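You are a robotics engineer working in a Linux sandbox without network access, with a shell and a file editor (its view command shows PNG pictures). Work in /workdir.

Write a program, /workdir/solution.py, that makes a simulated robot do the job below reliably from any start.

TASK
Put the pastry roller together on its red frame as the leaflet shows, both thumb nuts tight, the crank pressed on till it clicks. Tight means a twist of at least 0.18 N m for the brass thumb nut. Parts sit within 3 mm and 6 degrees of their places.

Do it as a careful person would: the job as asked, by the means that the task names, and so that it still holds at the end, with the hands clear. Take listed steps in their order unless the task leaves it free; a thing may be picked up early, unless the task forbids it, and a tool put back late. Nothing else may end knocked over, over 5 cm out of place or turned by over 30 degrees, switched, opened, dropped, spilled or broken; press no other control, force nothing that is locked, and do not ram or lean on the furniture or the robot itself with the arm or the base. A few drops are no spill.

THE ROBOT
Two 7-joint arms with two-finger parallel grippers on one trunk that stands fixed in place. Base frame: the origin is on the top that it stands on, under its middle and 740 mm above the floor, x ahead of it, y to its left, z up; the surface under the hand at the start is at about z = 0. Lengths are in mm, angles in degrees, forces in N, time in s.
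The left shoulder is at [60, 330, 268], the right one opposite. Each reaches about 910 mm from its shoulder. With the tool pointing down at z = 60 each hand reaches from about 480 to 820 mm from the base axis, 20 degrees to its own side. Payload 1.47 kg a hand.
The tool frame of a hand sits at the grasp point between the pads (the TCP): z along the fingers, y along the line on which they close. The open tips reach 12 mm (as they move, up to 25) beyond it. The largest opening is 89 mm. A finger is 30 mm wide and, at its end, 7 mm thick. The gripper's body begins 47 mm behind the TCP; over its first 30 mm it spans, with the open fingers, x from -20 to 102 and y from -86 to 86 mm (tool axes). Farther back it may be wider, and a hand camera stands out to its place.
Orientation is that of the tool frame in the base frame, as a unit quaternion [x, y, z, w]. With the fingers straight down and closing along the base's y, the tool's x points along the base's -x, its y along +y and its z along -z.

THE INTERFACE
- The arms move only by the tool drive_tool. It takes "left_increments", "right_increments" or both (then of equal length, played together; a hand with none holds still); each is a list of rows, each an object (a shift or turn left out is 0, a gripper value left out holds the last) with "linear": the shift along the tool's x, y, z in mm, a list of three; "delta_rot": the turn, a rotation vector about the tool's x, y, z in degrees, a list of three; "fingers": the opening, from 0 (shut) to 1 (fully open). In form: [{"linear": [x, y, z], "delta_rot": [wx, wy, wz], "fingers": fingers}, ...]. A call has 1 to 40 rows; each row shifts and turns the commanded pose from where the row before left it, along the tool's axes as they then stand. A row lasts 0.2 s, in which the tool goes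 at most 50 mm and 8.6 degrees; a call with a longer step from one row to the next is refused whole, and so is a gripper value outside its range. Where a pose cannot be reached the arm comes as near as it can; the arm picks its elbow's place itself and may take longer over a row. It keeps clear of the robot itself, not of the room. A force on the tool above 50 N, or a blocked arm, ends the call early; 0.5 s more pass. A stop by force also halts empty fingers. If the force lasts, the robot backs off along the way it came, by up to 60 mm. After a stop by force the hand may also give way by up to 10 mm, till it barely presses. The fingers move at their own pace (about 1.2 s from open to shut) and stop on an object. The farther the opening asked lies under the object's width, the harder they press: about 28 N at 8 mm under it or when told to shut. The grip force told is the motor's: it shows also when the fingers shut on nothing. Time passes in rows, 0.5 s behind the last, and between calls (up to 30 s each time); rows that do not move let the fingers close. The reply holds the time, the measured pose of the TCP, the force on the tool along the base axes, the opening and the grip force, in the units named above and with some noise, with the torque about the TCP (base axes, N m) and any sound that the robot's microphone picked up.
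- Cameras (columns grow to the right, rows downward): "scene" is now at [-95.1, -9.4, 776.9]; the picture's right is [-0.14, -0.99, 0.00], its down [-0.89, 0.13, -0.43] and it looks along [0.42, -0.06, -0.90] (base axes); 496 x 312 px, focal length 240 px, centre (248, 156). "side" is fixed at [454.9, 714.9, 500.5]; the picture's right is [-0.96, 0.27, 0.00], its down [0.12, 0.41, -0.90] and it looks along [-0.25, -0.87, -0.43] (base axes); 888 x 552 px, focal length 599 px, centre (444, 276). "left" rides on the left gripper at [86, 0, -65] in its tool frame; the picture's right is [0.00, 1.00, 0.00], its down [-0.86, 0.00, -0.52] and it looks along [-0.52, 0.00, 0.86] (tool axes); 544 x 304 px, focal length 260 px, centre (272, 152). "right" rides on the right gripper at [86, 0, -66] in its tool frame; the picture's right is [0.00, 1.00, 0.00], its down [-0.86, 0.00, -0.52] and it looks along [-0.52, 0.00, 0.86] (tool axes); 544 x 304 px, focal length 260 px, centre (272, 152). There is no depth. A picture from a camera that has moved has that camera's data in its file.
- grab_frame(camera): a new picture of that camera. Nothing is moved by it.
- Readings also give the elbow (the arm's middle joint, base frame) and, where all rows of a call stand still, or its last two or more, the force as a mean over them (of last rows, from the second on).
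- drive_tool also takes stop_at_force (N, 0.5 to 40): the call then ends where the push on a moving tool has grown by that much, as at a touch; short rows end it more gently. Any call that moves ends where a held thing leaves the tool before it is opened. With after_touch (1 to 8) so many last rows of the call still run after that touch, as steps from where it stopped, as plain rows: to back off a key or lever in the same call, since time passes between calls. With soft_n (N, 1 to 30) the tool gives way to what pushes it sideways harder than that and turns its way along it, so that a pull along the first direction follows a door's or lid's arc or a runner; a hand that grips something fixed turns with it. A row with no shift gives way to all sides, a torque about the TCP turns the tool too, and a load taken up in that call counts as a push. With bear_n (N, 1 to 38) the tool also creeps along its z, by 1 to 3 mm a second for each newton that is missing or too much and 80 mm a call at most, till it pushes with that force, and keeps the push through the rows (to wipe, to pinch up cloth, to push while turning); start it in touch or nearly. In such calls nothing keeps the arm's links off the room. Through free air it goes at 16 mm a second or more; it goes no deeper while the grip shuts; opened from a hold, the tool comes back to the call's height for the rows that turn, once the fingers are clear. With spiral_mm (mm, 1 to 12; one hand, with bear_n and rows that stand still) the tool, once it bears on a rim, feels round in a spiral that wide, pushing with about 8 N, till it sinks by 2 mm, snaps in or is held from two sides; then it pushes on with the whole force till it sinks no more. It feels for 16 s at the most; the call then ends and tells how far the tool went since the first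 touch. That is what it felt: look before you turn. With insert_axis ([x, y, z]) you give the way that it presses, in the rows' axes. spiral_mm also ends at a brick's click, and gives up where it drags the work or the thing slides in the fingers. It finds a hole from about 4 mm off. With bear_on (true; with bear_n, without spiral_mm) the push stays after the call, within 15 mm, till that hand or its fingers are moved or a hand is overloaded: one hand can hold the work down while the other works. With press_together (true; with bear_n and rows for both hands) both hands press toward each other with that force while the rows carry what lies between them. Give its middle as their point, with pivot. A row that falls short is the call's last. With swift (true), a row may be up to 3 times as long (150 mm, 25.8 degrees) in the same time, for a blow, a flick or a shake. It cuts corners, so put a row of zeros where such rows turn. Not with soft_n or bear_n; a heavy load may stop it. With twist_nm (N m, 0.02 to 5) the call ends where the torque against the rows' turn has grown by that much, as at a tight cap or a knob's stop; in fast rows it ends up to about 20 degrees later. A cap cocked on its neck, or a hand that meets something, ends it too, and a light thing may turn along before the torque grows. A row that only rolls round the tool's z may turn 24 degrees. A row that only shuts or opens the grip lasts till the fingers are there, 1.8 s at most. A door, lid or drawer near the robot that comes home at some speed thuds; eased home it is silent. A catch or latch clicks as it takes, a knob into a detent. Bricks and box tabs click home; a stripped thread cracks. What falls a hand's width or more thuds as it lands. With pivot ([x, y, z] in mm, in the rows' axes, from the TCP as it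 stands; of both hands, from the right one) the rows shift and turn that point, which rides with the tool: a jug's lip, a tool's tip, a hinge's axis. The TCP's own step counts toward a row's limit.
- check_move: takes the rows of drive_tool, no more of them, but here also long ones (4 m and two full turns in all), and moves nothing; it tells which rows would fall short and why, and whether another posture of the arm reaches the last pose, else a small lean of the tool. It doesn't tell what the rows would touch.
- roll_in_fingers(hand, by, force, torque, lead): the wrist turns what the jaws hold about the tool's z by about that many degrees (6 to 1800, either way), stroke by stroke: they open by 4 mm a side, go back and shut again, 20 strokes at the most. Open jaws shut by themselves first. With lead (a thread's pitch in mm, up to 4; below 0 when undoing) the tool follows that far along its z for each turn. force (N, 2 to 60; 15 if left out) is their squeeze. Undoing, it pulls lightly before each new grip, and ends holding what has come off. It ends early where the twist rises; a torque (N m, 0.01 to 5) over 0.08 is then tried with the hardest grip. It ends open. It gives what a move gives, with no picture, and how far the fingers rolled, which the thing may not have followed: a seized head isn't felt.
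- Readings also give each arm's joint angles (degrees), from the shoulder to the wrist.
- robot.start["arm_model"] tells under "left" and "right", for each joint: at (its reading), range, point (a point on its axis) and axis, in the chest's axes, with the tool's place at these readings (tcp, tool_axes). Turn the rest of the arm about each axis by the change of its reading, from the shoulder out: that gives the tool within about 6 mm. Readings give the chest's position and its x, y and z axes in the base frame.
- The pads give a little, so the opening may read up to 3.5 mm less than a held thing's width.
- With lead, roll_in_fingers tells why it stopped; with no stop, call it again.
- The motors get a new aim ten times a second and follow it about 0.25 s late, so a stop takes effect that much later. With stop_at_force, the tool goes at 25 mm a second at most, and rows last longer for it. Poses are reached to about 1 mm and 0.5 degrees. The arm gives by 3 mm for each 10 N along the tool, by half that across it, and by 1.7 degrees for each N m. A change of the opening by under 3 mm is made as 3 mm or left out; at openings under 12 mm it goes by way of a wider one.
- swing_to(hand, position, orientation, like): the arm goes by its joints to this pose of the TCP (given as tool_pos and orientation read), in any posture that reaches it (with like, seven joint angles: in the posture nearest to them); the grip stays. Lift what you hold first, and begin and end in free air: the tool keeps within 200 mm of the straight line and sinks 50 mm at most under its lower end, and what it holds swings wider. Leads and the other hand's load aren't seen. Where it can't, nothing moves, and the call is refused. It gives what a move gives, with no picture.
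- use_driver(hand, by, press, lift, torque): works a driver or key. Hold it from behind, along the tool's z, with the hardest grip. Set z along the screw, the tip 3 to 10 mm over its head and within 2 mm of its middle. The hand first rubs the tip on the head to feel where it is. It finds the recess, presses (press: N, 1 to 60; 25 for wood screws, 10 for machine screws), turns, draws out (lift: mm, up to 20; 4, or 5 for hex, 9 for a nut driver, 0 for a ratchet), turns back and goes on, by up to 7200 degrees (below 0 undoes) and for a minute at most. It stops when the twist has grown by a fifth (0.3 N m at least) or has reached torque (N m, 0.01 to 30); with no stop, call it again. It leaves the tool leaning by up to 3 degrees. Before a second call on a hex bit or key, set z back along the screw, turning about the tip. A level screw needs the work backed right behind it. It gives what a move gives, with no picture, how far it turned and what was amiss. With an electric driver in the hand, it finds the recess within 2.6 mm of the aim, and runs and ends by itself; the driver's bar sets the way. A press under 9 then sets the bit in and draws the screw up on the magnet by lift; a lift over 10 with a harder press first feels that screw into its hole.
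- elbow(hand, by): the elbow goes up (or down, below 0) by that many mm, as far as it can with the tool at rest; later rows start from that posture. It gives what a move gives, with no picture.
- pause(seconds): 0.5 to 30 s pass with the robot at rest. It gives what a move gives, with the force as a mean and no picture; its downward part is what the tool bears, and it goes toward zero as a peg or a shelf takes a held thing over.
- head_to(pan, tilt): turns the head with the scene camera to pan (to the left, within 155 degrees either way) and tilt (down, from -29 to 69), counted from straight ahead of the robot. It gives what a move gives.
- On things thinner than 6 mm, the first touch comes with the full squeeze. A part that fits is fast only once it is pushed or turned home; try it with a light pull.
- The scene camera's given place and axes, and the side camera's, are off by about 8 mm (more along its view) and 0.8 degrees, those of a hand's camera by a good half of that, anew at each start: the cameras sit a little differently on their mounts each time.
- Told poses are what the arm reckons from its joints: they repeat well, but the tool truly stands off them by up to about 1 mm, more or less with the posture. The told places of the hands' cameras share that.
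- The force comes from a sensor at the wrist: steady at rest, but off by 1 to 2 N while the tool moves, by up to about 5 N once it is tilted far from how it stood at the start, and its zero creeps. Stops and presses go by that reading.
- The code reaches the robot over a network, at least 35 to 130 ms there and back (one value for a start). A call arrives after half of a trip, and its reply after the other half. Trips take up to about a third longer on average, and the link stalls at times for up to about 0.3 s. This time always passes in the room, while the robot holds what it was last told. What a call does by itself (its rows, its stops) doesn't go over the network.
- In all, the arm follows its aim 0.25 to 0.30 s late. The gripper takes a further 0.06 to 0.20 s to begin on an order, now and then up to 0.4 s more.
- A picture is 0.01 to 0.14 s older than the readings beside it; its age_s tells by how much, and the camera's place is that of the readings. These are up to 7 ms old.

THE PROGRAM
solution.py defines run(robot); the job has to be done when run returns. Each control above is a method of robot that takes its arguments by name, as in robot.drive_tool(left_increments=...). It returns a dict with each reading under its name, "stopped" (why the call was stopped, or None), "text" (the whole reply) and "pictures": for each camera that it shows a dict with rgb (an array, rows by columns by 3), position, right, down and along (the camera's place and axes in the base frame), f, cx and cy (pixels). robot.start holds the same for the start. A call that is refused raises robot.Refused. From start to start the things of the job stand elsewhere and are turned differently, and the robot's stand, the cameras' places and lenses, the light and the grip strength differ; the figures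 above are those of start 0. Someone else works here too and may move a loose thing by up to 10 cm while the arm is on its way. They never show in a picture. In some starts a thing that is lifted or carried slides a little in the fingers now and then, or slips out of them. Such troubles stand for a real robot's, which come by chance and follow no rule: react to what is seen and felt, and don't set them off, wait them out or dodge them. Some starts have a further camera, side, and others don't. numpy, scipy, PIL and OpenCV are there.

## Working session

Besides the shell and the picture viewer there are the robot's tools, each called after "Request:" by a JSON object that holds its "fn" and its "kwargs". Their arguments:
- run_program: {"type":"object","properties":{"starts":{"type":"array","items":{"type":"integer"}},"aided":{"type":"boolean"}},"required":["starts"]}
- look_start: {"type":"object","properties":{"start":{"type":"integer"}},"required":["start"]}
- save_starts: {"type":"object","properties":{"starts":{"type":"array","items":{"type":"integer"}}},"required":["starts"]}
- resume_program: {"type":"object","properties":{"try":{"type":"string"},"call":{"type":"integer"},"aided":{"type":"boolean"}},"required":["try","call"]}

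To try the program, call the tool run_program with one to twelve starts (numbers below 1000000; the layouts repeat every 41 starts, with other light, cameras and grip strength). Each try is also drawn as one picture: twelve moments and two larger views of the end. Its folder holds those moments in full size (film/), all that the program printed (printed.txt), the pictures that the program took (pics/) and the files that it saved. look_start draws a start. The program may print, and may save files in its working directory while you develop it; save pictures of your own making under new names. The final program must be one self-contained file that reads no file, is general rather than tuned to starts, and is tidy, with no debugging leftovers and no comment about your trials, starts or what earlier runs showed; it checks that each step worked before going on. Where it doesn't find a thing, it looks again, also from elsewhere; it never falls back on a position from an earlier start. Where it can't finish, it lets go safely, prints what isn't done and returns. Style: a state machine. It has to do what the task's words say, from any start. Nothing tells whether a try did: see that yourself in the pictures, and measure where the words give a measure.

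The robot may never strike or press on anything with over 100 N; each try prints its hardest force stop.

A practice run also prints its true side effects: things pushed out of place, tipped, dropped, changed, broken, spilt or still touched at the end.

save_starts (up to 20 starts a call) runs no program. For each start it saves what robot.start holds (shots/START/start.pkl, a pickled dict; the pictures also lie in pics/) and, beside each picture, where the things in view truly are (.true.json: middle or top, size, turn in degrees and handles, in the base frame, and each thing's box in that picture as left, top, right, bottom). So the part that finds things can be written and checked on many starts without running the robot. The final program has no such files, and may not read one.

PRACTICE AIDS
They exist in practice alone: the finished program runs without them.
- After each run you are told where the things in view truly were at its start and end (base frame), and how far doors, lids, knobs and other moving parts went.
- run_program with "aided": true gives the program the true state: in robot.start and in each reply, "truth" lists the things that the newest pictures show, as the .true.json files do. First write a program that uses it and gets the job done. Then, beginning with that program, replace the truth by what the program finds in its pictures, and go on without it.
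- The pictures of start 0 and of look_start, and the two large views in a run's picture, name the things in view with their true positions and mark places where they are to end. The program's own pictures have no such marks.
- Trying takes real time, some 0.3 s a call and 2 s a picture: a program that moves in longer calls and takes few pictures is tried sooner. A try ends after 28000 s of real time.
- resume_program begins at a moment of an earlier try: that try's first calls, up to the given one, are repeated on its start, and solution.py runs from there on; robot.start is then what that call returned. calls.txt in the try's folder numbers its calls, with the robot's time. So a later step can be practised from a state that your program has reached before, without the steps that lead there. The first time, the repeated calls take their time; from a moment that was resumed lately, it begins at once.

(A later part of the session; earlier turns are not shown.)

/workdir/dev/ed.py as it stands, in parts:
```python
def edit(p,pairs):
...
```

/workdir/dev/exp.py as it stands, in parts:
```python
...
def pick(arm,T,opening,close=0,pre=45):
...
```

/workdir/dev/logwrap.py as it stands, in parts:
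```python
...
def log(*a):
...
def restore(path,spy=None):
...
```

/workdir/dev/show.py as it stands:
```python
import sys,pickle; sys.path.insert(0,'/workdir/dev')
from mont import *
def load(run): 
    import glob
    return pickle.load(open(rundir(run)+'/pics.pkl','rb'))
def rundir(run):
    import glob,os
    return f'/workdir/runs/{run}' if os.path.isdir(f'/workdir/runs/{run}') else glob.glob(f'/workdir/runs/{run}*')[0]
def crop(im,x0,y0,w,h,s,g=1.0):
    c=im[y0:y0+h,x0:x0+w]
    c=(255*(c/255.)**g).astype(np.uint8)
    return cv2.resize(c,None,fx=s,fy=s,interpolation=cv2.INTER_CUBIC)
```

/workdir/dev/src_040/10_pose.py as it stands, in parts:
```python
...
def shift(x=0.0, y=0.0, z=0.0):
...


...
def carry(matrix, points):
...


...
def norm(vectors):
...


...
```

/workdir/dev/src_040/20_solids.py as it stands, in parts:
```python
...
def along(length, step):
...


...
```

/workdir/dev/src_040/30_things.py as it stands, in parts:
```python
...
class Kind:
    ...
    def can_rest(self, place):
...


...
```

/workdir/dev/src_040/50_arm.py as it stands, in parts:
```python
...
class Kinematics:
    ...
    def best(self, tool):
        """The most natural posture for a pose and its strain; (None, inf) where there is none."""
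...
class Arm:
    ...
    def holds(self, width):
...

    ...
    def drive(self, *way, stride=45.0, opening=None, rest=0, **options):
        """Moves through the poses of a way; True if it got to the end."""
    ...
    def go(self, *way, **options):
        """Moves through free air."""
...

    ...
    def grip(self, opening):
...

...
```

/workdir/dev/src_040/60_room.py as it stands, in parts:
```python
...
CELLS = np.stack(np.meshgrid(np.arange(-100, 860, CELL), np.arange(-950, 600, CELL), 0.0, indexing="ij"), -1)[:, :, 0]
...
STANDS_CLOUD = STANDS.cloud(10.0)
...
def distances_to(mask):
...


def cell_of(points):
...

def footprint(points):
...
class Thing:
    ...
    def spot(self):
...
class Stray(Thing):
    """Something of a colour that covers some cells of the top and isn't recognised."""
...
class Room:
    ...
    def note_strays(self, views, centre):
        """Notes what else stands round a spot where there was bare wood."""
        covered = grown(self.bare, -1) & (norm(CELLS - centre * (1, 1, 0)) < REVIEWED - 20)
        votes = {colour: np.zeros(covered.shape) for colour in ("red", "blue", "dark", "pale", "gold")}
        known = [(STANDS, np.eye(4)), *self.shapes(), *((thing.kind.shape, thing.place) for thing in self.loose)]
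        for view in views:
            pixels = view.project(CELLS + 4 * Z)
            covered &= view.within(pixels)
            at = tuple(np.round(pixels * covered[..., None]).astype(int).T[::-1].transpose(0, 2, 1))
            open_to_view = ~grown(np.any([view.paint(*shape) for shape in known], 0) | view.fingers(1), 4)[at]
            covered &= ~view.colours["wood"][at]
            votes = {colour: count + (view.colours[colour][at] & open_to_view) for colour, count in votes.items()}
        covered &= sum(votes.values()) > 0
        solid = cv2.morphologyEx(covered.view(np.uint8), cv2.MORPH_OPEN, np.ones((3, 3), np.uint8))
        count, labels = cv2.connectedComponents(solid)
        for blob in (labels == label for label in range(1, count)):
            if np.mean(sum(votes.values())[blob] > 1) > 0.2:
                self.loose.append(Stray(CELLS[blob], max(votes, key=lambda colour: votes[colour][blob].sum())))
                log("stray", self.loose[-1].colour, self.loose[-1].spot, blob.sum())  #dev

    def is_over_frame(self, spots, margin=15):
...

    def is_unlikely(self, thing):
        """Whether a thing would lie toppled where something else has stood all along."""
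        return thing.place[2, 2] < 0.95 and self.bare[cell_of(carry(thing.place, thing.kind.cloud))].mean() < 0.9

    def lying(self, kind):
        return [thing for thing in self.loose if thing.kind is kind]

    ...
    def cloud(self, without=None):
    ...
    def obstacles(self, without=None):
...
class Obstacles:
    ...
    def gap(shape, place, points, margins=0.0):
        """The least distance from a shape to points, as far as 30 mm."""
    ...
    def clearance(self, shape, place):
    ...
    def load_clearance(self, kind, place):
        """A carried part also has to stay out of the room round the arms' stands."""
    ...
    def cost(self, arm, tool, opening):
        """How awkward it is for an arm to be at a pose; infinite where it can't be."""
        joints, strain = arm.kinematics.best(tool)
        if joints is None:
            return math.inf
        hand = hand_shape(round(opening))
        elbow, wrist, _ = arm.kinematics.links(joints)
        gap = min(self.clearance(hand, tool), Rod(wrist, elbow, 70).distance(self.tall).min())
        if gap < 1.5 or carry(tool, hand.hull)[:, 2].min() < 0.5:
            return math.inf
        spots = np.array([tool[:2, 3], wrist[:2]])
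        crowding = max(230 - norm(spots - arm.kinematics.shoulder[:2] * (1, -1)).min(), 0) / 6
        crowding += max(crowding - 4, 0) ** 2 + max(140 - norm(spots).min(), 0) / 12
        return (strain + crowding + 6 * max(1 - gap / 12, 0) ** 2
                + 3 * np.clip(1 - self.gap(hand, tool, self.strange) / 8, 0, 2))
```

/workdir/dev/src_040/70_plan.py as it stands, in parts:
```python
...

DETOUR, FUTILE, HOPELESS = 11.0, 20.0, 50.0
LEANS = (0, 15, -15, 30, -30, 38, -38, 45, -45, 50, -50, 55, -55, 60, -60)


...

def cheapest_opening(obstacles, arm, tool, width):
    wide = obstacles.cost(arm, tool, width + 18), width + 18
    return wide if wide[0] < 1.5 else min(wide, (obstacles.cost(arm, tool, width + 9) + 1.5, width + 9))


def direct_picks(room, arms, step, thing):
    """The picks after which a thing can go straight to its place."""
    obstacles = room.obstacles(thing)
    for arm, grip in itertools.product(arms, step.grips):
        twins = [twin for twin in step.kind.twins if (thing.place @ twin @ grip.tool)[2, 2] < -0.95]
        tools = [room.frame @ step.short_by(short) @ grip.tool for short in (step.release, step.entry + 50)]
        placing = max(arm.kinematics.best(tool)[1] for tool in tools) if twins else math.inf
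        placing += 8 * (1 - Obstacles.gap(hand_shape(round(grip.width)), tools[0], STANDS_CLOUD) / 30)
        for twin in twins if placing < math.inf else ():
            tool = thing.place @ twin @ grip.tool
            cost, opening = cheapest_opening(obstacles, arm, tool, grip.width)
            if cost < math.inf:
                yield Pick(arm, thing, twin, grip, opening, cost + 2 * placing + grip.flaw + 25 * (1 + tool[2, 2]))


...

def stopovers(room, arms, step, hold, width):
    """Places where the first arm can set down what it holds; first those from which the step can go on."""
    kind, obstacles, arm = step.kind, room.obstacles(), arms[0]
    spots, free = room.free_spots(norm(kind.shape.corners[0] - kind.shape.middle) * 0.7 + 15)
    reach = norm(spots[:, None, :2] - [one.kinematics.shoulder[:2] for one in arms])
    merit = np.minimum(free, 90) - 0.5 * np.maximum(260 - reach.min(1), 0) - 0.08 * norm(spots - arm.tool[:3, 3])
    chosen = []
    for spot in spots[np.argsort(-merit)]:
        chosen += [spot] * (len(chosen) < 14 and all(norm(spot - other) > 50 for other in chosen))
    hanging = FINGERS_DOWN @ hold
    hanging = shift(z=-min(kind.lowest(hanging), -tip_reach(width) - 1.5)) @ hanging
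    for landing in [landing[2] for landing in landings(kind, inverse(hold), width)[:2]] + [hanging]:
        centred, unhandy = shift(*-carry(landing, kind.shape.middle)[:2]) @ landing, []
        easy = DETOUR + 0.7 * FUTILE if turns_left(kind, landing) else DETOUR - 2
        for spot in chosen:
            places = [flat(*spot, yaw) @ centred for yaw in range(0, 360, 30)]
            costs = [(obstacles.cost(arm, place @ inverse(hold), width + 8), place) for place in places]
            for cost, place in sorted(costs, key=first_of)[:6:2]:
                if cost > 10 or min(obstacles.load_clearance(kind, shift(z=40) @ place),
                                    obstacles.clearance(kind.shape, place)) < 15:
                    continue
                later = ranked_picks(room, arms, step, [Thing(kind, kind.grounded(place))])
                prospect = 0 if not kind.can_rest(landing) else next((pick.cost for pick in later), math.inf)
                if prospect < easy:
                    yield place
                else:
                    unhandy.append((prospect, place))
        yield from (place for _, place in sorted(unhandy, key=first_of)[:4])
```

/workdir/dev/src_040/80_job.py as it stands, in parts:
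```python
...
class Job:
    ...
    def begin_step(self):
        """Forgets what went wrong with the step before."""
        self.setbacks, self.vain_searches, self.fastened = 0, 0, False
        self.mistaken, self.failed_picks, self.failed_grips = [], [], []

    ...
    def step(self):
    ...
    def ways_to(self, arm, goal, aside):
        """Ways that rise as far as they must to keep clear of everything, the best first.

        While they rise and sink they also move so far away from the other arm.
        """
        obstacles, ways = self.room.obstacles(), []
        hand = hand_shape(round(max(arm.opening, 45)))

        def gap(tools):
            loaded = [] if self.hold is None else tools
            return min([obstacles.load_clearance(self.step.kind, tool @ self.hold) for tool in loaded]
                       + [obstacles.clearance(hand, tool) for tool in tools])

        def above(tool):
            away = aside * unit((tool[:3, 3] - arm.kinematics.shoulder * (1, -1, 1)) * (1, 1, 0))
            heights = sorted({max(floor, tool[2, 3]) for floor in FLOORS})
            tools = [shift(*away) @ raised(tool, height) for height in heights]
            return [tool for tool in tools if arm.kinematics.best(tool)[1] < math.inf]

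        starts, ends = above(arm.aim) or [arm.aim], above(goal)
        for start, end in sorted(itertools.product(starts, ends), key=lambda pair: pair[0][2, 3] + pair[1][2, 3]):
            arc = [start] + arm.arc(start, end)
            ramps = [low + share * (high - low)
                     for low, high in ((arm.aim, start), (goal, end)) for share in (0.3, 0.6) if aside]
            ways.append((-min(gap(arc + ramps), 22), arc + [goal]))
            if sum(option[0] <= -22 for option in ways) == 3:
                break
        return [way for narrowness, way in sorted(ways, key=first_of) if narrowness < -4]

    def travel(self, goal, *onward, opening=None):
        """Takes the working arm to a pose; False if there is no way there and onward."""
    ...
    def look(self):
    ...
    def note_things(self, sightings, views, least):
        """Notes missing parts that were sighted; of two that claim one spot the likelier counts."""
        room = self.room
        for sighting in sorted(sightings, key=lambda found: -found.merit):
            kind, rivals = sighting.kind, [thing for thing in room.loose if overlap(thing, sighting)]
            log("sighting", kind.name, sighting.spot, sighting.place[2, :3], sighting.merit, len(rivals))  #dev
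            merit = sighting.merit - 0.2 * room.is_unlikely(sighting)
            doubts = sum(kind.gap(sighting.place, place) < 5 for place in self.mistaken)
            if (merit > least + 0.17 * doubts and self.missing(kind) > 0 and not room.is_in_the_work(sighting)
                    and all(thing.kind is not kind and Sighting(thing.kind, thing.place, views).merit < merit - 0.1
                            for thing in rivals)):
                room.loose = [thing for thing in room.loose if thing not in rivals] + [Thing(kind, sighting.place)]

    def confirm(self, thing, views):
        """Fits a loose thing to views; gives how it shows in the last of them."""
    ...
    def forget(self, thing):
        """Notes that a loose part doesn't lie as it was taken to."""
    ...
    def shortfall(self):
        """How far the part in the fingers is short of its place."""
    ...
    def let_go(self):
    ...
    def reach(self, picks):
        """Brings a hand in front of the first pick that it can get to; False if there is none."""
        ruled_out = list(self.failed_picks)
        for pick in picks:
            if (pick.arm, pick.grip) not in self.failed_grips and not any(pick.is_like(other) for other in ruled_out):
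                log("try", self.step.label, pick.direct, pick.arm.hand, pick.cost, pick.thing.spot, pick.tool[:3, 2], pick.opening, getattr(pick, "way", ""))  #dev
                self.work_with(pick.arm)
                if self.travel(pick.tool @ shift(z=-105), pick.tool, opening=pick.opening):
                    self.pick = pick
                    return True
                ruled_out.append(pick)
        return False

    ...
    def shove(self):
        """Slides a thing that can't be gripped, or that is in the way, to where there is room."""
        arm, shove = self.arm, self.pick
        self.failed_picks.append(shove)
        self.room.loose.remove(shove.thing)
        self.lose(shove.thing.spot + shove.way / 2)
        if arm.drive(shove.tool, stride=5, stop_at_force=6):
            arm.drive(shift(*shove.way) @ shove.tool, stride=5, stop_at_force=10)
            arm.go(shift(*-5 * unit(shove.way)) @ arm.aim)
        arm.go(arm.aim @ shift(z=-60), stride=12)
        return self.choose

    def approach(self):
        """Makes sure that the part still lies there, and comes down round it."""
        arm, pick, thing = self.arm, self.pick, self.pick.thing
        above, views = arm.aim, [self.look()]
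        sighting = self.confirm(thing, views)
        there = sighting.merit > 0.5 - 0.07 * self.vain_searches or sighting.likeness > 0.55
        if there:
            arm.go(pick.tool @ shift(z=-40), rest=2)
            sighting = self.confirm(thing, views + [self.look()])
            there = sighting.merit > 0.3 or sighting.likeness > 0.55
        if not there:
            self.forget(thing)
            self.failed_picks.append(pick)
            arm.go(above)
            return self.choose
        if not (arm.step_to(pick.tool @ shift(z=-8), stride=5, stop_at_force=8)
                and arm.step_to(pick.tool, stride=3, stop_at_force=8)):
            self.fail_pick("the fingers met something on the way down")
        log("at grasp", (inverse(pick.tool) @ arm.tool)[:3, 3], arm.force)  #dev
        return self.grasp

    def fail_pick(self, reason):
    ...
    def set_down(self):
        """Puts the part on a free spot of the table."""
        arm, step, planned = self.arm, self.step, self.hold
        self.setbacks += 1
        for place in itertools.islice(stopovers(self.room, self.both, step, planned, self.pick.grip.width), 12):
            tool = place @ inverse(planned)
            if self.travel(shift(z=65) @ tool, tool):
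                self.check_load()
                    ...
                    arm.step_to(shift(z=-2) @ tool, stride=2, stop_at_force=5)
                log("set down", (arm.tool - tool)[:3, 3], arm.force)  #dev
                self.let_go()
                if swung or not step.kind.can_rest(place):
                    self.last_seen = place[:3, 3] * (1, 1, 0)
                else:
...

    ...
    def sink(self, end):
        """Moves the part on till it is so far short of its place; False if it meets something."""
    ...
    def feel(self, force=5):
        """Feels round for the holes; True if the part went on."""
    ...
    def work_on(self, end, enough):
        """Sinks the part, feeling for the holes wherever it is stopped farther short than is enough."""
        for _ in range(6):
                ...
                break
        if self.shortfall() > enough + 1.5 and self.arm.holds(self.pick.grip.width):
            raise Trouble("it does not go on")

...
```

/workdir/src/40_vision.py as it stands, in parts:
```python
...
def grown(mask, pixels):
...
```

```bash
cd /workdir; cat dev/sim.py dev/lab.py dev/build.py dev/logwrap.py dev/ed.py dev/seg.sh dev/tr.py
```

```text
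exec(open('/workdir/dev/lab.py').read())
import copy,io,contextlib
class S: n=0; last={'clock':0}
SPY=S()
ROOMS=pickle.load(open('/workdir/dev/rooms.pkl','rb'))
KINDS={k.name:k for k in (BLOCK,SPACER,DRIVE_ROLLER,TOP_ROLLER,BRIDGE,NUT,CHUTE,CRANK)}
TRACE=[]
def checkpoint(job,state): TRACE.append(state.__name__)
class FakeRobot:
    Refused=KeyError
    def __init__(s,n): s.start=dict(start(n)); s.start.setdefault('stopped',None); s.start.setdefault('text','')
def can(arm,tool):
    j=arm.kinematics.postures(tool); L=arm.kinematics.limits
    return len(j) and (np.minimum(j-L[:,0],L[:,1]-j).min(1)>0).any()
def _drive(s,*way,opening=None,**o):
    if opening is not None: s.opening=opening
    if way:
        s.aim=s.tool=way[-1]; j=s.kinematics.best(s.tool)[0]
        if j is not None: s.joints=j
    return True
Arm.drive=_drive; Arm.reaches=lambda s,*way: all(can(s,t) for t in way[::3]+way[-2:]); Arm.raise_elbow=lambda s:None
Arm.swing=lambda s,g:s.drive(g); Arm.force=0
class Sim(Job):
    def look(s): return None
    def check_load(s): return None
    def approach(s): s.arm.drive(s.pick.tool); return s.grasp
    def grasp(s):
        arm,pick,kind=s.arm,s.pick,s.step.kind
        s.hold=inverse(pick.grip.tool); arm.opening=pick.grip.width; s.room.loose.remove(pick.thing)
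        s.notes.append(f'{"D" if pick.direct else "S"}{arm.hand[0]}{pick.cost:.0f}')
        aside=way_out(s.room.obstacles(),kind,arm.tool@s.hold,arm.tool,pick.grip.width)
        if norm(aside): s.notes.append(f'aside{aside[:2].round()}')
        arm.drive(shift(*aside+52*Z)@arm.aim)
        return s.offer if pick.direct else s.set_down
    def let_go(s):
        s.dropped=s.step.kind.grounded(s.arm.tool@s.hold); s.hold=s.target=None
    def offer(s):
        places=[s.room.frame@s.step.short_by(d) for d in (s.step.entry+45,s.step.release)]
        if not s.travel(*(p@inverse(s.hold) for p in places)):
            s.failed_grips.append((s.arm,s.pick.grip)); raise Trouble('cant reach')
        s.hold=None; s.room.built.append((s.step.kind,s.room.frame@s.step.place)); s.begin_step(); return None
    def shove(s):
        p=s.pick; s.failed_picks.append(p); s.setbacks+=1; s.room.loose.remove(p.thing)
        s.room.loose.append(Thing(p.thing.kind,shift(*p.way-5*unit(p.way))@p.thing.place)); s.notes.append(f'shove {p.thing.kind.name[:3]}{p.way[:2].round()}c{p.cost:.0f}')
        s.arm.drive(shift(*p.way)@p.tool@shift(z=-60)); return s.choose
    def forget(s,thing): s.setbacks+=8
    def find(s):
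        s.last_seen=None; s.notes.append('find')
        if s.missing(s.step.kind)>0:
            k=s.step.kind; rest=max((r@t for r in k.rests for t in k.twins),key=lambda r:r[2,:3]@s.dropped[2,:3])
            turn=Rotation.align_vectors([Z],[s.dropped[:3,:3]@rest[2,:3]])[0].as_matrix()
            s.room.loose.append(Thing(k,k.grounded(pose(s.dropped[:3,3],turn@s.dropped[:3,:3]))))
        return s.choose
    def give_up(s): s.notes.append('GIVEUP'); return None
def make(n):
    job=Sim(FakeRobot(n)); R=ROOMS[n]; room=job.room; room.frame=R['frame']; room.measured=True
    room.bare[:172]=R['bare']; room.loose=[Thing(KINDS[k.replace('drive ','').replace('top ','')] if k.replace('drive ','').replace('top ','') in KINDS else [v for m,v in KINDS.items() if m.split()[-1]==k.split()[-1]][0],p) for k,p in R['loose']]
    room.outline(); job.notes=[]
    return job
def do_step(job):
    job.notes=[]; k=len(job.room.built); f=io.StringIO(); TRACE.clear()
    with contextlib.redirect_stdout(f): job.run(job.choose)
    job.text=f.getvalue()
    job.notes+=[l.split(': ')[1] for l in job.text.splitlines() if not l.startswith((' ','Not done'))]+['LETDOWN']*TRACE.count('let_down')
    return len(job.room.built)>k
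def clone(job):
    j=copy.copy(job); j.room=copy.copy(job.room); j.room.loose=list(job.room.loose); j.room.built=list(job.room.built)
    j.arms={h:copy.copy(a) for h,a in job.arms.items()}; j.arm=j.arms[job.arm.hand]; j.parked={j.arms[a.hand] for a in job.parked}; j.begin_step(); return j
def valid(room,thing,place):
    pts=carry(place,thing.kind.cloud); ob=room.obstacles(thing)
    return distances_to(~room.bare)[cell_of(pts)].min()>7 and ob.gap(thing.kind.shape,place,np.vstack([room.cloud(thing),STANDS_CLOUD]))>8 and pts[:,0].max()<room.frame[0,3]+395
if __name__=='__main__':
    count=int(sys.argv[2]); rng=np.random.default_rng(int(sys.argv[3]) if len(sys.argv)>3 else 0)
    for n in eval(sys.argv[1]):
        job=make(n); line=''; t0=time.time()
        for step in job.steps:
            before=clone(job)
            ok=do_step(job)
            if not ok or len(job.notes)>1: line+=f' | {step.kind.name[:3]} '+' '.join(job.notes)
            if not ok: break
            taken=[t for t in before.room.loose if t not in job.room.loose and t.kind is step.kind][0]
            for _ in range(count):
                for _ in range(20):
                    way=rng.uniform(55,100)*spin(Z*rng.uniform(0,360))[:3,0]; c=taken.spot
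                    place=shift(*way+c)@spin(Z*rng.uniform(-20,20))@shift(*-c)@taken.place
                    if valid(before.room,taken,place): break
                else: continue
                j=clone(before); j.room.loose.remove(taken); th=Thing(step.kind,place); j.room.loose.append(th)
                if len(j.room.lying(step.kind))>1: j.room.loose=[t for t in j.room.loose if t.kind is not step.kind or t is th]
                ok=do_step(j)
                if not ok or len(j.notes)>3:
                    print('   ','ok  ' if ok else 'FAIL',n,step.label,th.spot[:2].round(),round(yaw_of(place)),' '.join(j.notes)[:200],flush=True)
                    pickle.dump((n,len(before.room.built),taken.spot,place),open(f'/tmp/case_{n}_{step.kind.name[:3]}_{th.spot[0]:.0f}.pkl','wb'))
        print(n,job.room.frame[:2,3].round(),'%.0fs'%(time.time()-t0),line,flush=True)
import sys,time; sys.path.insert(0,'/workdir/dev')
from show import *
import build
exec(compile(build.source('89')+open('/workdir/dev/logwrap.py').read(),'SRC','exec'))
np.set_printoptions(precision=2,suppress=True,linewidth=170)
def views_of(run,cams=None):
    cams=cams or {'left':Camera(),'right':Camera()}; out=[]
    for n,h,p,rd in load(run):
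        tool=pose(rd[h+'_tool_pos'],Rotation.from_quat(rd[h+'_orientation']).as_matrix())
        v=View(p,cams[h],tool,rd[h+'_grip_width']); v.n=n; v.hand=h; out.append(v)
    return out,cams
def classmap(v):
    im=np.zeros(v.size+(3,),np.uint8)+np.uint8((255,0,255))
    for k,c in dict(wood=(150,110,70),red=(255,0,0),blue=(0,0,255),dark=(0,0,0),pale=(230,230,230),gold=(255,255,0)).items(): im[v.colours[k]]=c
    f=v.fingers(1)&~v.fingers(-1); im[f]=(0,255,0)
    return im
def overlay(fit,size=420,pad=14):
    ims=[]
    for e in fit.edges:
        if len(e.pixels)<5: continue
        lo=np.maximum(e.pixels.min(0)-pad,0).astype(int); hi=(e.pixels.max(0)+pad).astype(int); sc=size/max(hi-lo)
        im=cv2.resize(e.view.rgb[lo[1]:hi[1],lo[0]:hi[0]],None,fx=sc,fy=sc,interpolation=cv2.INTER_CUBIC)
        for p,o,d,c in zip(e.pixels,e.outline,e.offsets,e.contrast):
            good=abs(d)<0.9 and c>0.3
            cv2.circle(im,tuple(np.round(((p-lo+.5)*sc-.5)*16).astype(int)),18,((0,255,0) if o else (0,255,255)) if good else (255,0,255),-1,cv2.LINE_AA,4)
        ims.append(im)
    return ims
import glob,sys,re
def source(upto='99',dev=True):
    s=''.join(open(f).read() for f in sorted(glob.glob('/workdir/src/*.py')) if f.split('/')[-1][:2]<=upto)
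    return s if dev else ''.join(l for l in s.splitlines(True) if not l.rstrip().endswith('#dev'))
if __name__=='__main__':
    # build.py final | dev [resume-checkpoint] [extra files]
    if sys.argv[1]=='final': s=source(dev=False)
    else:
        s=source()+'\n'+open('/workdir/dev/logwrap.py').read()
        for f in sys.argv[2:]: s+='\n'+(f'RESUME={f!r}\n' if f.endswith('.pkl') else open(f).read())
    open('/workdir/solution.py','w').write(s.rstrip()+'\n')
    compile(s,'solution.py','exec')
import sys as _sys, pickle as _pickle, time as _time, traceback as _tb, os as _os
_shots=[]; _calls=[]; _t0=_time.time(); RESUME=None; SPY=None; _base=0
class _Spy:
    def __init__(s,robot): s._r=robot; s.start=robot.start; s.Refused=robot.Refused; s.n=0; s.last=dict(robot.start)
    def __getattr__(s,name):
        f=getattr(s._r,name)
        def g(**kw):
            t=_time.time(); rep=f(**kw); s.n+=1
            rd={k:v for k,v in rep.items() if k!='pictures'}
            if 'left_tool_pos' in rep: s.last=rd
            _calls.append((s.n,name,kw,rd,_time.time()-t))
            if name=='grab_frame': _shots.append((s.n,kw['camera'],rep['pictures'][kw['camera']],{**{k:v for k,v in s.last.items() if k!='pictures'},'truth':rep.get('truth')}))
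            if name=='check_move':
                if 'every row' not in rep['text']: print(f'  [{s.n}] check:',rep['text'][:200].replace('\n',' '))
            elif name!='grab_frame':
                for l in rep['text'].split('\n'):
                    if not l.startswith(('clock','left_','right_','chest','head','left joints allow','right joints allow','stops so far','truth','hardest press')): print(f'  [{s.n}] TEXT',l[:260])
            return rep
        return g
def log(*a):
    print(f'  [{SPY.n}]',*[round(float(x),2) if isinstance(x,(float,np.floating)) else x for x in a])
def _fixed():
    g=globals(); return {k:v for k,v in g.items() if isinstance(v,(Kind,Shape)) or (isinstance(v,type) and v.__module__==Job.__module__)}
def checkpoint(job,state):
    print(f'[{SPY.n}] t={SPY.last["clock"]:.0f} == {state.__name__} ({job.step.label})')
    ids={id(v):k for k,v in _fixed().items()}; ids[id(SPY)]='SPY'; ids[id(SPY.Refused)]='REFUSED'; ids[id(job.steps)]='STEPS'
    for k in _fixed().values():
        if isinstance(k,Kind): ids.setdefault(id(k.shape),('shape',[n for n,v in _fixed().items() if v is k][0]))
    class P(_pickle.Pickler):
        def persistent_id(s,o): return ids.get(id(o))
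    _os.makedirs('cp',exist_ok=True)
    if not job.views or state.__name__!='calibrate': P(open(f'cp/{SPY.n:04d}_{state.__name__}.pkl','wb')).dump(job)
def restore(path,spy=None):
    class U(_pickle.Unpickler):
        def find_class(s,m,n): return Exception if n=='Refused' else super().find_class(m,n)
        def persistent_load(s,k): return (spy.Refused if spy else Exception) if k=='REFUSED' else spy if k=='SPY' else leaflet_steps() if k=='STEPS' else globals()[k[1]].shape if isinstance(k,tuple) else globals()[k]
    return U(open(path,'rb')).load()
def main(robot):
    if RESUME:
        old=restore(RESUME,robot); n,name=_os.path.basename(RESUME)[:-4].split('_',1); robot.n=int(n)
        job=old
        for k,v in FRESH().items(): job.__dict__.setdefault(k,v)
        EXPERIMENT(job,name)
    else:
        job=Job(robot); job.run(job.survey)
def FRESH(): return {}
def EXPERIMENT(job,name): job.run(getattr(job,name))
def run(robot):
    global SPY
    out=_sys.stdout; _sys.stdout=open('out.txt','w',buffering=1); SPY=_Spy(robot)
    np.set_printoptions(precision=2,suppress=True,linewidth=200)
    try: main(SPY)
    except Exception: _tb.print_exc(file=_sys.stdout)
    finally:
        print('clock',SPY.last['clock'],'real',round(_time.time()-_t0),'cpu',round(_time.process_time()))
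        _sys.stdout.close(); _sys.stdout=out
        _pickle.dump(_shots,open('pics.pkl','wb')); _pickle.dump(_calls,open('log.pkl','wb'))
        print(''.join(open('out.txt').readlines()[-3:])[-300:])
def yaw_of(matrix): return heading_of(matrix[:3,0])
def edit(p,pairs):
    p='/workdir/src/'+p; s=open(p).read()
    for a,b in pairs:
        if isinstance(a,tuple):
            i=s.index(a[0]); j=s.index(a[1],i) if a[1] else len(s); s=s[:i]+b+s[j:]
        else:
            assert s.count(a)==1,(a,s.count(a)); s=s.replace(a,b)
    open(p,'w').write(s)
#!/bin/bash
# seg.sh RUN from to [exclude]
awk -v a=$2 -v b=$3 '{ if (match($0,/\[[0-9]+\]/)) { n=substr($0,RSTART+1,RLENGTH-2)+0 } if (n>=a && n<=b) print }' /workdir/runs/$1/out.txt | grep -v "${4:-zzzz}" | sed 's/; the commanded pose.*//; s/stopped in row/row/; s/the force on the tool changed by as much as was asked/touch/; s/  */ /g' | cut -c1-${5:-150}
import sys,glob,re
# troubles and slides of a batch
for d in sorted(glob.glob(f'/workdir/runs/{sys.argv[1]}*'),key=lambda s:int(s.split('start')[1])):
    L=open(d+'/out.txt').read().splitlines(); last=0; out=[]; nd=[l for l in L if l.startswith('Not done')]
    for l in L:
        m=re.match(r'\s*\[(\d+)\]',l)
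        if m: last=m.group(1)
        if l.startswith('Not done') or 'left the tool' in l and 'TEXT' not in l: continue
        t=None
        if not m and not l.startswith('clock'): t=l[:110]
        elif 'TEXT' in l and re.search('leant|heard|limit|blocked|touch(ed|es)',l) and not re.search('heard: (snap|thud)',l): t=l.split('TEXT')[1][:110]
        if t:
            t=t.replace('it slipped out of the fingers','SLIP').replace('the fingers ','')
            if out and out[-1][0]==t: out[-1][1].append(last)
            else: out.append((t,[last]))
    print(d.split('/')[-1],L[-1][:30],'NOT DONE from '+nd[0][10:] if nd else 'done','relays',sum('== set_down' in l for l in L),'feels',sum(' feel ' in l for l in L),'finds',sum('== find' in l for l in L))
    for t,n in out[:int(sys.argv[2]) if len(sys.argv)>2 else 14]: print('    ',','.join(map(str,n)),t)
```

```bash
cd /workdir; cp -r src dev/src_041a; sed -n 286,300p src/80_job.py; cat > /tmp/e.py <<'EOF'
exec(open('/workdir/dev/ed.py').read())
edit('60_room.py',[
(('    def is_unlikely(self, thing):','    def lying(self, kind):'),'''    def openness(self, thing):
        """The share of the top round a thing that has been seen bare or is taken by what is known."""
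        apart = distances_to(footprint(carry(thing.place, thing.kind.cloud)))
        known = self.bare | grown(footprint(np.vstack([self.cloud(), STANDS_CLOUD])), 2)
        return known[(apart > 10) & (apart < 25)].mean()

    def doubt(self, thing):
        """What speaks against a thing: it lies off the wood, or toppled where something has stood all along."""
        toppled = thing.place[2, 2] < 0.95 and self.bare[cell_of(carry(thing.place, thing.kind.cloud))].mean() < 0.9
        return 0.2 * toppled + 0.6 * max(0.75 - self.openness(thing), 0)

'''),
('''            if np.mean(sum(votes.values())[blob] > 1) > 0.2:
                self.loose.append(Stray(CELLS[blob], max(votes, key=lambda colour: votes[colour][blob].sum())))
                log("stray", self.loose[-1].colour, self.loose[-1].spot, blob.sum())  #dev
''','''            stray = Stray(CELLS[blob], max(votes, key=lambda colour: votes[colour][blob].sum()))
            if np.mean(sum(votes.values())[blob] > 1) > 0.2 and self.openness(stray) > 0.6:
                self.loose.append(stray)
                log("stray", stray.colour, stray.spot, blob.sum(), self.openness(stray))  #dev
'''),
('''        crowding += max(crowding - 4, 0) ** 2 + max(140 - norm(spots).min(), 0) / 12
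''','''        crowding += max(crowding - 4, 0) ** 2 + np.maximum((140, 195) - norm(spots), 0).max() / 13
        crowding += 5 * (1 - self.gap(hand, tool, STANDS_CLOUD, 7.0) / 30)
'''),
])
edit('70_plan.py',[
('DETOUR, FUTILE, HOPELESS = 11.0, 20.0, 50.0\n','DETOUR, FUTILE, HOPELESS = 11.0, 20.0, 50.0\nLEAD_IN = shift(z=-105)\n'),
(('def cheapest_opening(','def direct_picks('),'''def cheapest_opening(obstacles, arm, tool, width):
    """The cost of coming round a thing with the fingers, the lead-in included, and their best opening."""
    wide = obstacles.cost(arm, tool, width + 18), width + 18
    cost, opening = wide if wide[0] < 1.5 else min(wide, (obstacles.cost(arm, tool, width + 9) + 1.5, width + 9))
    if cost < math.inf:
        extra = obstacles.cost(arm, tool @ LEAD_IN, opening) - cost
        if extra < math.inf:
            jump = np.abs(arm.kinematics.best(tool)[0] - arm.kinematics.best(tool @ LEAD_IN)[0]).max()
            extra = max(extra / 2, (jump - 50) / 5, 0)
        cost += min(extra, 15)
    return cost, opening


'''),
('''def stopovers(room, arms, step, hold, width):
    """Places where the first arm can set down what it holds; first those from which the step can go on."""
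''','''def stopovers(room, arms, step, hold, width, used):
    """Places where the first arm can set down what it holds; first those from which the step can go on.

    A spot counts for less each time that it has been used.
    """
'''),
('''                prospect = 0 if not kind.can_rest(landing) else next((pick.cost for pick in later), math.inf)
''','''                prospect = 0 if not kind.can_rest(landing) else next((pick.cost for pick in later), math.inf)
                prospect += 9 * sum(norm(spot - other) < 45 for other in used)
'''),
])
edit('80_job.py',[
('self.mistaken, self.failed_picks, self.failed_grips = [], [], []','self.mistaken, self.failed_picks, self.failed_grips, self.used_spots = [], [], [], []'),
(('        def gap(tools):','        def above(tool):'),'''        def gap(tool):
            load = 30 if self.hold is None else obstacles.load_clearance(self.step.kind, tool @ self.hold)
            return min(load, obstacles.clearance(hand, tool))

        def leeway(tool):
            return gap(tool) + cramped * max(1 - norm((tool - arm.aim)[:3, 3]) / 200, 0)

'''),
('''        While they rise and sink they also move so far away from the other arm.
''','''        While they rise and sink they also move so far away from the other arm.  Out of a cramped
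        place they may be as narrow as that is.
'''),
('''        starts, ends = above(arm.aim) or [arm.aim], above(goal)
''','''        starts, ends, cramped = above(arm.aim) or [arm.aim], above(goal), 1.3 * max(5 - gap(arm.aim), 0)
'''),
('ways.append((-min(gap(arc + ramps), 22), arc + [goal]))','ways.append((-min(*map(leeway, arc + ramps), 22), arc + [goal]))'),
('merit = sighting.merit - 0.2 * room.is_unlikely(sighting)','merit = sighting.merit - room.doubt(sighting)'),
('sighting.place[2, :3], sighting.merit, len(rivals))  #dev','sighting.place[2, :3], sighting.merit, room.doubt(sighting), len(rivals))  #dev'),
('self.travel(pick.tool @ shift(z=-105), pick.tool, opening=pick.opening)','self.travel(pick.tool @ LEAD_IN, pick.tool, opening=pick.opening)'),
('''        self.failed_picks.append(shove)
        self.room.loose.remove(shove.thing)
''','''        self.failed_picks.append(shove)
        if not isinstance(shove.thing, Stray):
            sighting = self.confirm(shove.thing, [self.look()])
            if sighting.fit.seen > 0.5 and sighting.merit < 0.3 and sighting.likeness < 0.45:
                self.forget(shove.thing)
                return self.choose
        self.room.loose.remove(shove.thing)
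'''),
('''            arm.go(pick.tool @ shift(z=-40), rest=2)
''','''            if not arm.drive(pick.tool @ shift(z=-40), rest=2):
                self.fail_pick("the hand can't get near it")
'''),
('''        for place in itertools.islice(stopovers(self.room, self.both, step, planned, self.pick.grip.width), 12):
''','''        places = stopovers(self.room, self.both, step, planned, self.pick.grip.width, self.used_spots)
        for place in itertools.islice(places, 12):
'''),
('''                log("set down", (arm.tool - tool)[:3, 3], arm.force)  #dev
                self.let_go()
''','''                log("set down", (arm.tool - tool)[:3, 3], arm.force)  #dev
                self.let_go()
                self.used_spots.append(carry(place, step.kind.shape.middle) * (1, 1, 0))
'''),
(('        """Sinks the part, feeling for the holes wherever','        if self.shortfall() > enough + 1.5'),'''        """Sinks the part; where it is stopped twice, farther short than is enough, it feels for the holes."""
        last_stop = math.inf
        for _ in range(10):
            if self.sink(end) or self.shortfall() < enough or not self.arm.holds(self.pick.grip.width):
                return
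            if self.shortfall() > last_stop - 1.2 and not self.feel():
                break
            last_stop = self.shortfall()
'''),
])
EOF
python3 /tmp/e.py; ls runs | tail -15; ls runs/040*start69/cp | head -80
```

```text
        sightings = [found for kind in self.missing_kinds() for found in room.search_table(kind, self.views, False)]
        self.note_things(sightings, self.views, 0.42)
        room.outline()
        self.views = []
        self.begin_step()
        return self.choose

    def find(self):
        """Takes stock where a part was last seen; while it is missing, looks all round the frame and on it."""
        kind, room, doubt = self.step.kind, self.room, 0.07 * self.vain_searches
        targets = [(x, y, 0) for y in (0, -240, 240, -380, 380) for x in (-170, 90)] + [(0, 0, 0)]
        targets = list(carry(room.frame, targets))
        if self.last_seen is not None:
            targets = [self.last_seen] + sorted(targets, key=lambda target: norm(target - self.last_seen))
        for target in targets:
039_start52
039_start53
039_start55
040_start56
040_start57
040_start58
040_start61
040_start62
040_start64
040_start65
040_start66
040_start67
040_start69
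040_start70
040_start72
0000_survey.pkl
0046_choose.pkl
0049_approach.pkl
0054_grasp.pkl
0060_offer.pkl
0068_lower.pkl
0073_withdraw_from_part.pkl
0075_inspect.pkl
0076_choose.pkl
0078_approach.pkl
0083_grasp.pkl
0089_offer.pkl
0096_lower.pkl
0101_withdraw_from_part.pkl
0103_inspect.pkl
0104_choose.pkl
0108_approach.pkl
0113_grasp.pkl
0119_offer.pkl
0128_lower.pkl
0130_centre.pkl
0138_withdraw_from_part.pkl
0140_inspect.pkl
0141_choose.pkl
0143_approach.pkl
0148_grasp.pkl
0154_offer.pkl
0161_lower.pkl
0165_withdraw_from_part.pkl
0167_inspect.pkl
0168_choose.pkl
0176_approach.pkl
0181_grasp.pkl
0187_offer.pkl
0196_lower.pkl
0201_withdraw_from_part.pkl
0203_inspect.pkl
0204_choose.pkl
0207_approach.pkl
0212_grasp.pkl
0218_offer.pkl
0226_lower.pkl
0231_withdraw_from_part.pkl
0233_inspect.pkl
0234_choose.pkl
0237_approach.pkl
0242_grasp.pkl
0248_offer.pkl
0256_lower.pkl
0261_withdraw_from_part.pkl
0263_inspect.pkl
0264_choose.pkl
0268_approach.pkl
0273_grasp.pkl
0279_offer.pkl
0287_lower.pkl
0289_centre.pkl
0297_withdraw_from_part.pkl
0299_inspect.pkl
0300_choose.pkl
0302_approach.pkl
0307_grasp.pkl
0313_offer.pkl
0322_lower.pkl
0327_withdraw_from_part.pkl
0329_inspect.pkl
0330_choose.pkl
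0333_approach.pkl
0338_grasp.pkl
0344_offer.pkl
0351_screw.pkl
0355_tighten.pkl
0360_withdraw_from_part.pkl
0362_inspect.pkl
0363_choose.pkl
0366_approach.pkl
0371_grasp.pkl
0377_offer.pkl
0385_screw.pkl
0391_tighten.pkl
```

```bash
cd /workdir; cat > /tmp/t_open.py <<'EOF'
exec(open('/workdir/dev/lab.py').read())
import glob
vals=[]
for d in sorted(glob.glob('/workdir/runs/03[89]*')+glob.glob('/workdir/runs/040*')):
    cps=sorted(glob.glob(d+'/cp/*_choose.pkl'))
    if not cps: continue
    job=restore(cps[0]); room=job.room; things=list(room.loose); room.loose=[]
    o=[(round(room.openness(t),2),t.kind.name[:6]) for t in things]
    room.loose=things
    low=[]
    for c in sorted(glob.glob(d+'/cp/*_approach.pkl')+glob.glob(d+'/cp/*_shove.pkl')):
        j=restore(c); t=j.pick.thing; j.room.loose=[x for x in j.room.loose if x is not t]
        v=j.room.openness(t)
        if v<0.75: low.append((c.split('/')[-1][:8],t.kind.name[:5],tuple(t.spot[:2].round()),round(v,2)))
    print(d.split('/')[-1],sorted(o)[:3],low,flush=True)
EOF
python3 /tmp/t_open.py 2>&1 | sed 's/np.float64//g'
```

```text
Traceback (most recent call last):
  File "/tmp/t_open.py", line 8, in <module>
    o=[(round(room.openness(t),2),t.kind.name[:6]) for t in things]
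              ~~~~~~~~~~~~~^^^
  File "SRC", line 1118, in openness
ValueError: operands could not be broadcast together with shapes (172,310) (192,310) 
```

```bash
cd /workdir; sed -i 's/    job=restore(cps\[0\]); room=job.room;/    job=restore(cps[0])\n    if job.room.bare.shape!=CELLS.shape[:2]: continue\n    room=job.room;/' /tmp/t_open.py; python3 /tmp/t_open.py 2>&1 | sed 's/np.float64//g'
```

```text
039_start118 [((0.97), 'chute'), ((1.0), 'bearin'), ((1.0), 'bearin')] []
039_start150 [((0.93), 'bridge'), ((1.0), 'bearin'), ((1.0), 'bearin')] []
039_start41 [((1.0), 'bearin'), ((1.0), 'bearin'), ((1.0), 'bearin')] []
039_start43 [((1.0), 'bearin'), ((1.0), 'bearin'), ((1.0), 'bearin')] []
039_start44 [((0.98), 'crank'), ((0.99), 'bridge'), ((1.0), 'bearin')] []
039_start45 [((0.99), 'bridge'), ((1.0), 'bearin'), ((1.0), 'bearin')] []
039_start46 [((0.54), 'chute'), ((1.0), 'bearin'), ((1.0), 'bearin')] [('0609_app', 'chute', ((521.0), (-499.0)), (0.54))]
039_start48 [((1.0), 'bearin'), ((1.0), 'bearin'), ((1.0), 'bearin')] []
039_start50 [((1.0), 'bearin'), ((1.0), 'bearin'), ((1.0), 'bearin')] []
039_start52 [((0.99), 'bearin'), ((1.0), 'bearin'), ((1.0), 'bearin')] []
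039_start53 [((1.0), 'bearin'), ((1.0), 'bearin'), ((1.0), 'bearin')] []
039_start55 [((1.0), 'bearin'), ((1.0), 'bearin'), ((1.0), 'bearin')] []
040_start56 [((0.95), 'bearin'), ((0.98), 'bearin'), ((1.0), 'bearin')] []
040_start57 [((0.99), 'bridge'), ((1.0), 'bearin'), ((1.0), 'bearin')] []
040_start58 [((0.97), 'bearin'), ((1.0), 'bearin'), ((1.0), 'bearin')] []
040_start61 [((0.95), 'chute'), ((1.0), 'bearin'), ((1.0), 'bearin')] []
040_start62 [((1.0), 'bearin'), ((1.0), 'bearin'), ((1.0), 'bearin')] []
040_start64 [((1.0), 'bearin'), ((1.0), 'bearin'), ((1.0), 'bearin')] []
040_start65 [((1.0), 'bearin'), ((1.0), 'bearin'), ((1.0), 'bearin')] []
040_start66 [((1.0), 'bearin'), ((1.0), 'bearin'), ((1.0), 'bearin')] []
040_start67 [((0.95), 'bridge'), ((0.99), 'bearin'), ((0.99), 'chute')] []
040_start69 [((0.4), 'chute'), ((1.0), 'bearin'), ((1.0), 'bearin')] [('0405_sho', 'chute', ((547.0), (342.0)), (0.4))]
040_start70 [((1.0), 'bearin'), ((1.0), 'bearin'), ((1.0), 'bearin')] []
040_start72 [((0.72), 'thumb '), ((1.0), 'bearin'), ((1.0), 'bearin')] []
```

```bash
cd /workdir; grep -n "sighting chute" runs/039_start46/out.txt | head; dev/seg.sh 039_start46 600 680 "TEXT\|travel" | head -50; grep "sighting thumb" runs/040_start72/out.txt | head
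```

```text
22:  [46] sighting chute [ 520.98 -499.06    8.84] [-0. -0.  1.] 0.69 0
30:  [46] sighting chute [549.67 395.08   8.97] [-0.  0.  1.] 0.42 0
32:  [46] sighting chute [496.46 181.01   9.  ] [0. 0. 1.] 0.4 1
33:  [46] sighting chute [ 554.41 -315.42    8.7 ] [-0.  0.  1.] 0.4 0
34:  [46] sighting chute [ 101.4  -529.29    8.29] [-0. -0.  1.] 0.37 0
38:  [46] sighting chute [550.61 -59.27   9.  ] [-0. -0.  1.] 0.3 0
42:  [46] sighting chute [ 366.13 -345.13    8.95] [0. 0. 1.] 0.28 1
43:  [46] sighting chute [ 552.99 -216.48    9.05] [ 0. -0.  1.] 0.26 0
50:  [46] sighting chute [572.89  23.27   9.02] [0. 0. 1.] 0.15 0
 [600] rolled [ 360.3 -179.9 181.4] [-0.1 -0.1 -0.4] [ 0.02 -0.03 0. ] [ 37.5 28.4 27.4 89.7 -13.2 65.6 -76. ]
[600] t=1282 == withdraw_from_part (right thumb nut)
[602] t=1285 == inspect (right thumb nut)
 [603] on frame -3.43 [-0.05 -0.09 -3.43 -0.03 0.09 -0. ] [0.65 0.78 0.53 1. 0.7 ]
[603] t=1285 == choose (chute)
 [603] try chute False right 17.44 [ 520.98 -499.06 9. ] [-0.48 -0.14 -0.87] 21.5 
 [605] try chute False right 19.44 [ 520.98 -499.06 9. ] [-0.48 -0.14 -0.87] 21.5 
[609] t=1304 == approach (chute)
 [610] confirm chute [ 519.5 -500.95 8.23] [-1.46 -1.82 -0.5 0. 0. -0.37] [0.91 0.91 0.91 0.79 1. 0.99 0.79]
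 [612] confirm chute [ 519.38 -501.12 8.29] [-0.09 -0.17 -0.69 0. -0. -0.02] [0.88 0.88 0.92 0.81 0.98 0.99 0.79]
 [614] at grasp [-0.18 -0.17 0.79] [-0.1 -0.1 0. ]
[614] t=1310 == grasp (chute)
 [617] gripped 4.1 [0. 0.1 0. ] [ 0.53 0.34 -0.1 0. -0. 0.33] [0.86 0.8 0.77]
 [617] aside [0. 0. 0.]
 [620] load 4.1 [0.85 0.85] [ 0.09 0.17 -0.4 ] [ 0.09 0.17 -0.4 ]
[620] t=1314 == set_down (chute)
 [626] load 4.1 [0.81 0.81] [-0.11 0.14 -0.36] [-0.11 0.14 -0.36]
 [628] set down [ 0.39 -0.64 0.1 ] [-0.5 -0.1 0.3]
[631] t=1336 == choose (chute)
 [631] try chute True right 0.21 [ 440. -350. 9.] [-0. -0. -1.] 21.5 
[633] t=1338 == approach (chute)
 [634] confirm chute [ 440.11 -350.39 8.86] [ 0.09 -0.38 -0.1 0. -0. 0.01] [0.74 0.74 0.69 0.93 1. 0.99 1. ]
 [636] confirm chute [ 439.99 -350.47 9.1 ] [-0.07 -0.06 0.06 -0. -0. 0.06] [0.94 0.94 0.82 0.89 0.97 0.97 1. ]
 [638] at grasp [ 0.59 0.04 -0.58] [ 0. -0.2 1.3]
[638] t=1344 == grasp (chute)
 [641] gripped 4.1 [-0.1 -0.5 0.4] [ 0.41 -0.94 0.07 -0. -0. 0.31] [0.9 0.34 0.67]
 [641] aside [0. 0. 0.]
 [644] load 4.1 [0.83 0.83] [ 0.08 0.22 -0.38] [ 0.08 0.22 -0.38]
[644] t=1349 == offer (chute)
 [650] load 4.1 [0.83 0.83] [ 0. 0.54 -0.47] [ 0. 0.54 -0.47]
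 [652] load 4.1 [0.83 0.83] [ 0.17 0.7 -0.87] [ 0.17 0.7 -0.87]
 [652] target [ 0.48 0.26 -0.05 -0. -0. -0.27] [0.88 0.06]
 [653] aim [ 0.27 -0.55 -0.38] [-0.07 -0.34 -0.17]
 [654] aim [ 0.37 -0.25 0.12] [-0.07 -0.34 -0.17]
[654] t=1364 == lower (chute)
 [655] sink 9.19 [ 0.37 -0.15] [-0.7 -0.5 0.6] [ 0.05 -0.01 -0.04] False
 [656] feel 1.04 [-0.7 -0.6 -9.2] row 8 (right hand): it sank and bears again, or is held from two sides
 [657] sink 0.82 [0.3 0.1] [-0.5 -0.4 1.1] [ 0.04 -0.02 -0.03] False
[659] t=1372 == withdraw_from_part (chute)
[661] t=1375 == inspect (chute)
 [662] on frame -0.62 [ 0.61 0.71 -0.62 -0.15 -0.06 0.13] [0.93 0.94 0.88 0.68 1. ]
[662] t=1375 == choose (crank)
 [662] try crank True right 1.26 [ 324.61 -423.34 9.61] [-0. 0. -1.] 24 
[664] t=1380 == approach (crank)
 [665] confirm crank [ 324.46 -422.86 9.07] [-0.08 0.5 -0.28 -0. -0. -0.15] [0.78 0.78 0.78 0.74 1. 0.99 1. ]
 [667] confirm crank [ 323.96 -422.94 8.71] [-0.37 -0.02 -0.61 -0. -0. -0.01] [0.68 0.68 0.76 0.65 0.94 0.99 0.99]
 [669] at grasp [ 0.18 -0.77 -0.16] [-0.3 -0.2 0.5]
[669] t=1385 == grasp (crank)
 [672] gripped 6.0 [ 0. -0.3 0.7] [-0.04 0.39 0.05 -0. -0. 0.78] [0.75 0.54 0.47]
 [672] aside [0. 0. 0.]
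  [45] sighting thumb nut [307.63 371.37   8.64] [-0. -0.  1.] 0.82 0
  [45] sighting thumb nut [136.07 226.36   8.6 ] [ 0. -0.  1.] 0.67 0
```

```bash
cd /workdir; export OMP_NUM_THREADS=1 OPENBLAS_NUM_THREADS=1; (timeout 560 python3 dev/sim.py 'range(0,40,2)' 1 5 > /tmp/sim_a.txt 2>&1 &  timeout 560 python3 dev/sim.py 'range(1,40,2)' 1 5 > /tmp/sim_b.txt 2>&1; wait); cat /tmp/sim_a.txt /tmp/sim_b.txt | cut -c1-260
```

```text
0 [290. -60.] 59s  | bea Sr19 Dl1 | thu Sr17 Dl2 | chu Sr17 aside[28. 10.] Dr2
2 [ 341. -261.] 33s  | bea Sr12 Dr2 | bea Sr14 Dr1 | thu Sr16 aside[20.  0.] Dr1
4 [340. -60.] 35s  | bri Sl17 aside[30.  0.] Dl2
6 [340. -60.] 38s  | spa Sr16 Dr1 | bea Sr13 Dl2 | thu Sl13 Dl2
    FAIL 8 left spacer [491. -31.] 83 GIVEUP no hand can get at it no hand can get at it no hand can get at it
8 [341. -10.] 76s  | bea Sl12 Dl2 | bea Sr13 Dr1 | thu Sl13 Dl2 | chu Sr17 aside[10. 17.] Dr1
10 [ 290. -111.] 82s  | bea Sl13 Dl1 | bea Sr23 Dl3 | thu Sr13 Dr0 | chu Sr16 Dr2 | cra Sr12 Dr1
12 [340. -60.] 30s  | bea Sl12 Dl2 | bea Sr15 Dr2 | chu Dl8 aside[10.  0.]
14 [290. -10.] 45s  | bea Sl13 Dl2 | bea Sl14 Dr2 | cra Sr13 Dr2
16 [341. -60.] 30s  | spa Sl14 Dl2 | bea Sl15 aside[ -2. -10.] Dl1 | chu Sr17 aside[20.  0.] Dr0
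18 [340. -60.] 36s  | bea Sl13 Dl2 | thu Sl15 Dl2 | chu Sr22 aside[ 7. 39.] Dr5
20 [290. -59.] 29s  | spa Sl14 Dl2 | bea Sr15 Dl2 | chu Sr15 Dr0
22 [ 341. -260.] 26s  | bea Sr13 Dr0 | bea Sr15 Dr1
24 [290. -10.] 30s  | bea Sr13 Dr0 | bea Sl13 Dl2 | bea Sl13 Dl3
1 [340. -10.] 56s  | spa Sl13 Dl2 | bea Sl13 Dl1 | bea Sl14 aside[-8. -6.] Dl2 | chu Sr16 Dr1
3 [ 340. -360.] 39s  | spa Sr14 Dr1 | spa Sr17 aside[40.  0.] Dr2
5 [ 339. -110.] 32s  | thu Sr13 Dr0 | chu Sr28 Dr0
7 [340. -60.] 36s  | spa Sr13 Dr0 | bea Sl13 Dl3 | bea Sl13 Dl1 | thu Sr12 Dr1
9 [340. -60.] 36s  | spa Sr12 Dl0 | bea Sr12 Dr1 | thu Sl13 aside[10.  0.] Dl2 | chu Sr15 aside[20.  0.] Dl0
11 [ 340. -260.] 31s  | spa Sr13 Dr1 | bea Sr13 Dr2 | bea Sr14 Dr3
13 [290. -60.] 33s  | spa Sr15 Dr3 | chu Sr17 aside[40.  0.] Dr2
15 [340. -60.] 28s  | thu Sl17 aside[40.  0.] Dl2
17 [340. -60.] 23s  | bea Sl12 Dl2 | chu Dr3 aside[ 3. 20.] | cra Sr13 Dr2
19 [ 340. -160.] 28s  | spa Sr19 Dr2 | bea Sl14 Dl2 | chu Sr17 Dr2
21 [340. -60.] 29s  | spa Sl15 Dl2 | chu Sr19 aside[10. 17.] Dr1
23 [290. -60.] 29s  | spa Sl14 aside[20.  0.] Dl1
25 [290. -11.] 61s  | thu Sl14 Dl2
27 [ 340. -260.] 44s  | spa shove spa[ -0. -45.]c25 Sr16 Dr2 | bea Sr20 Dr1 | bea Sr21 Dr0 | bri Sr19 Dr0 | chu Sr14 Dr3
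29 [ 340. -260.] 30s  | bea Sr15 Dr1 | thu Sr16 Dr1
```

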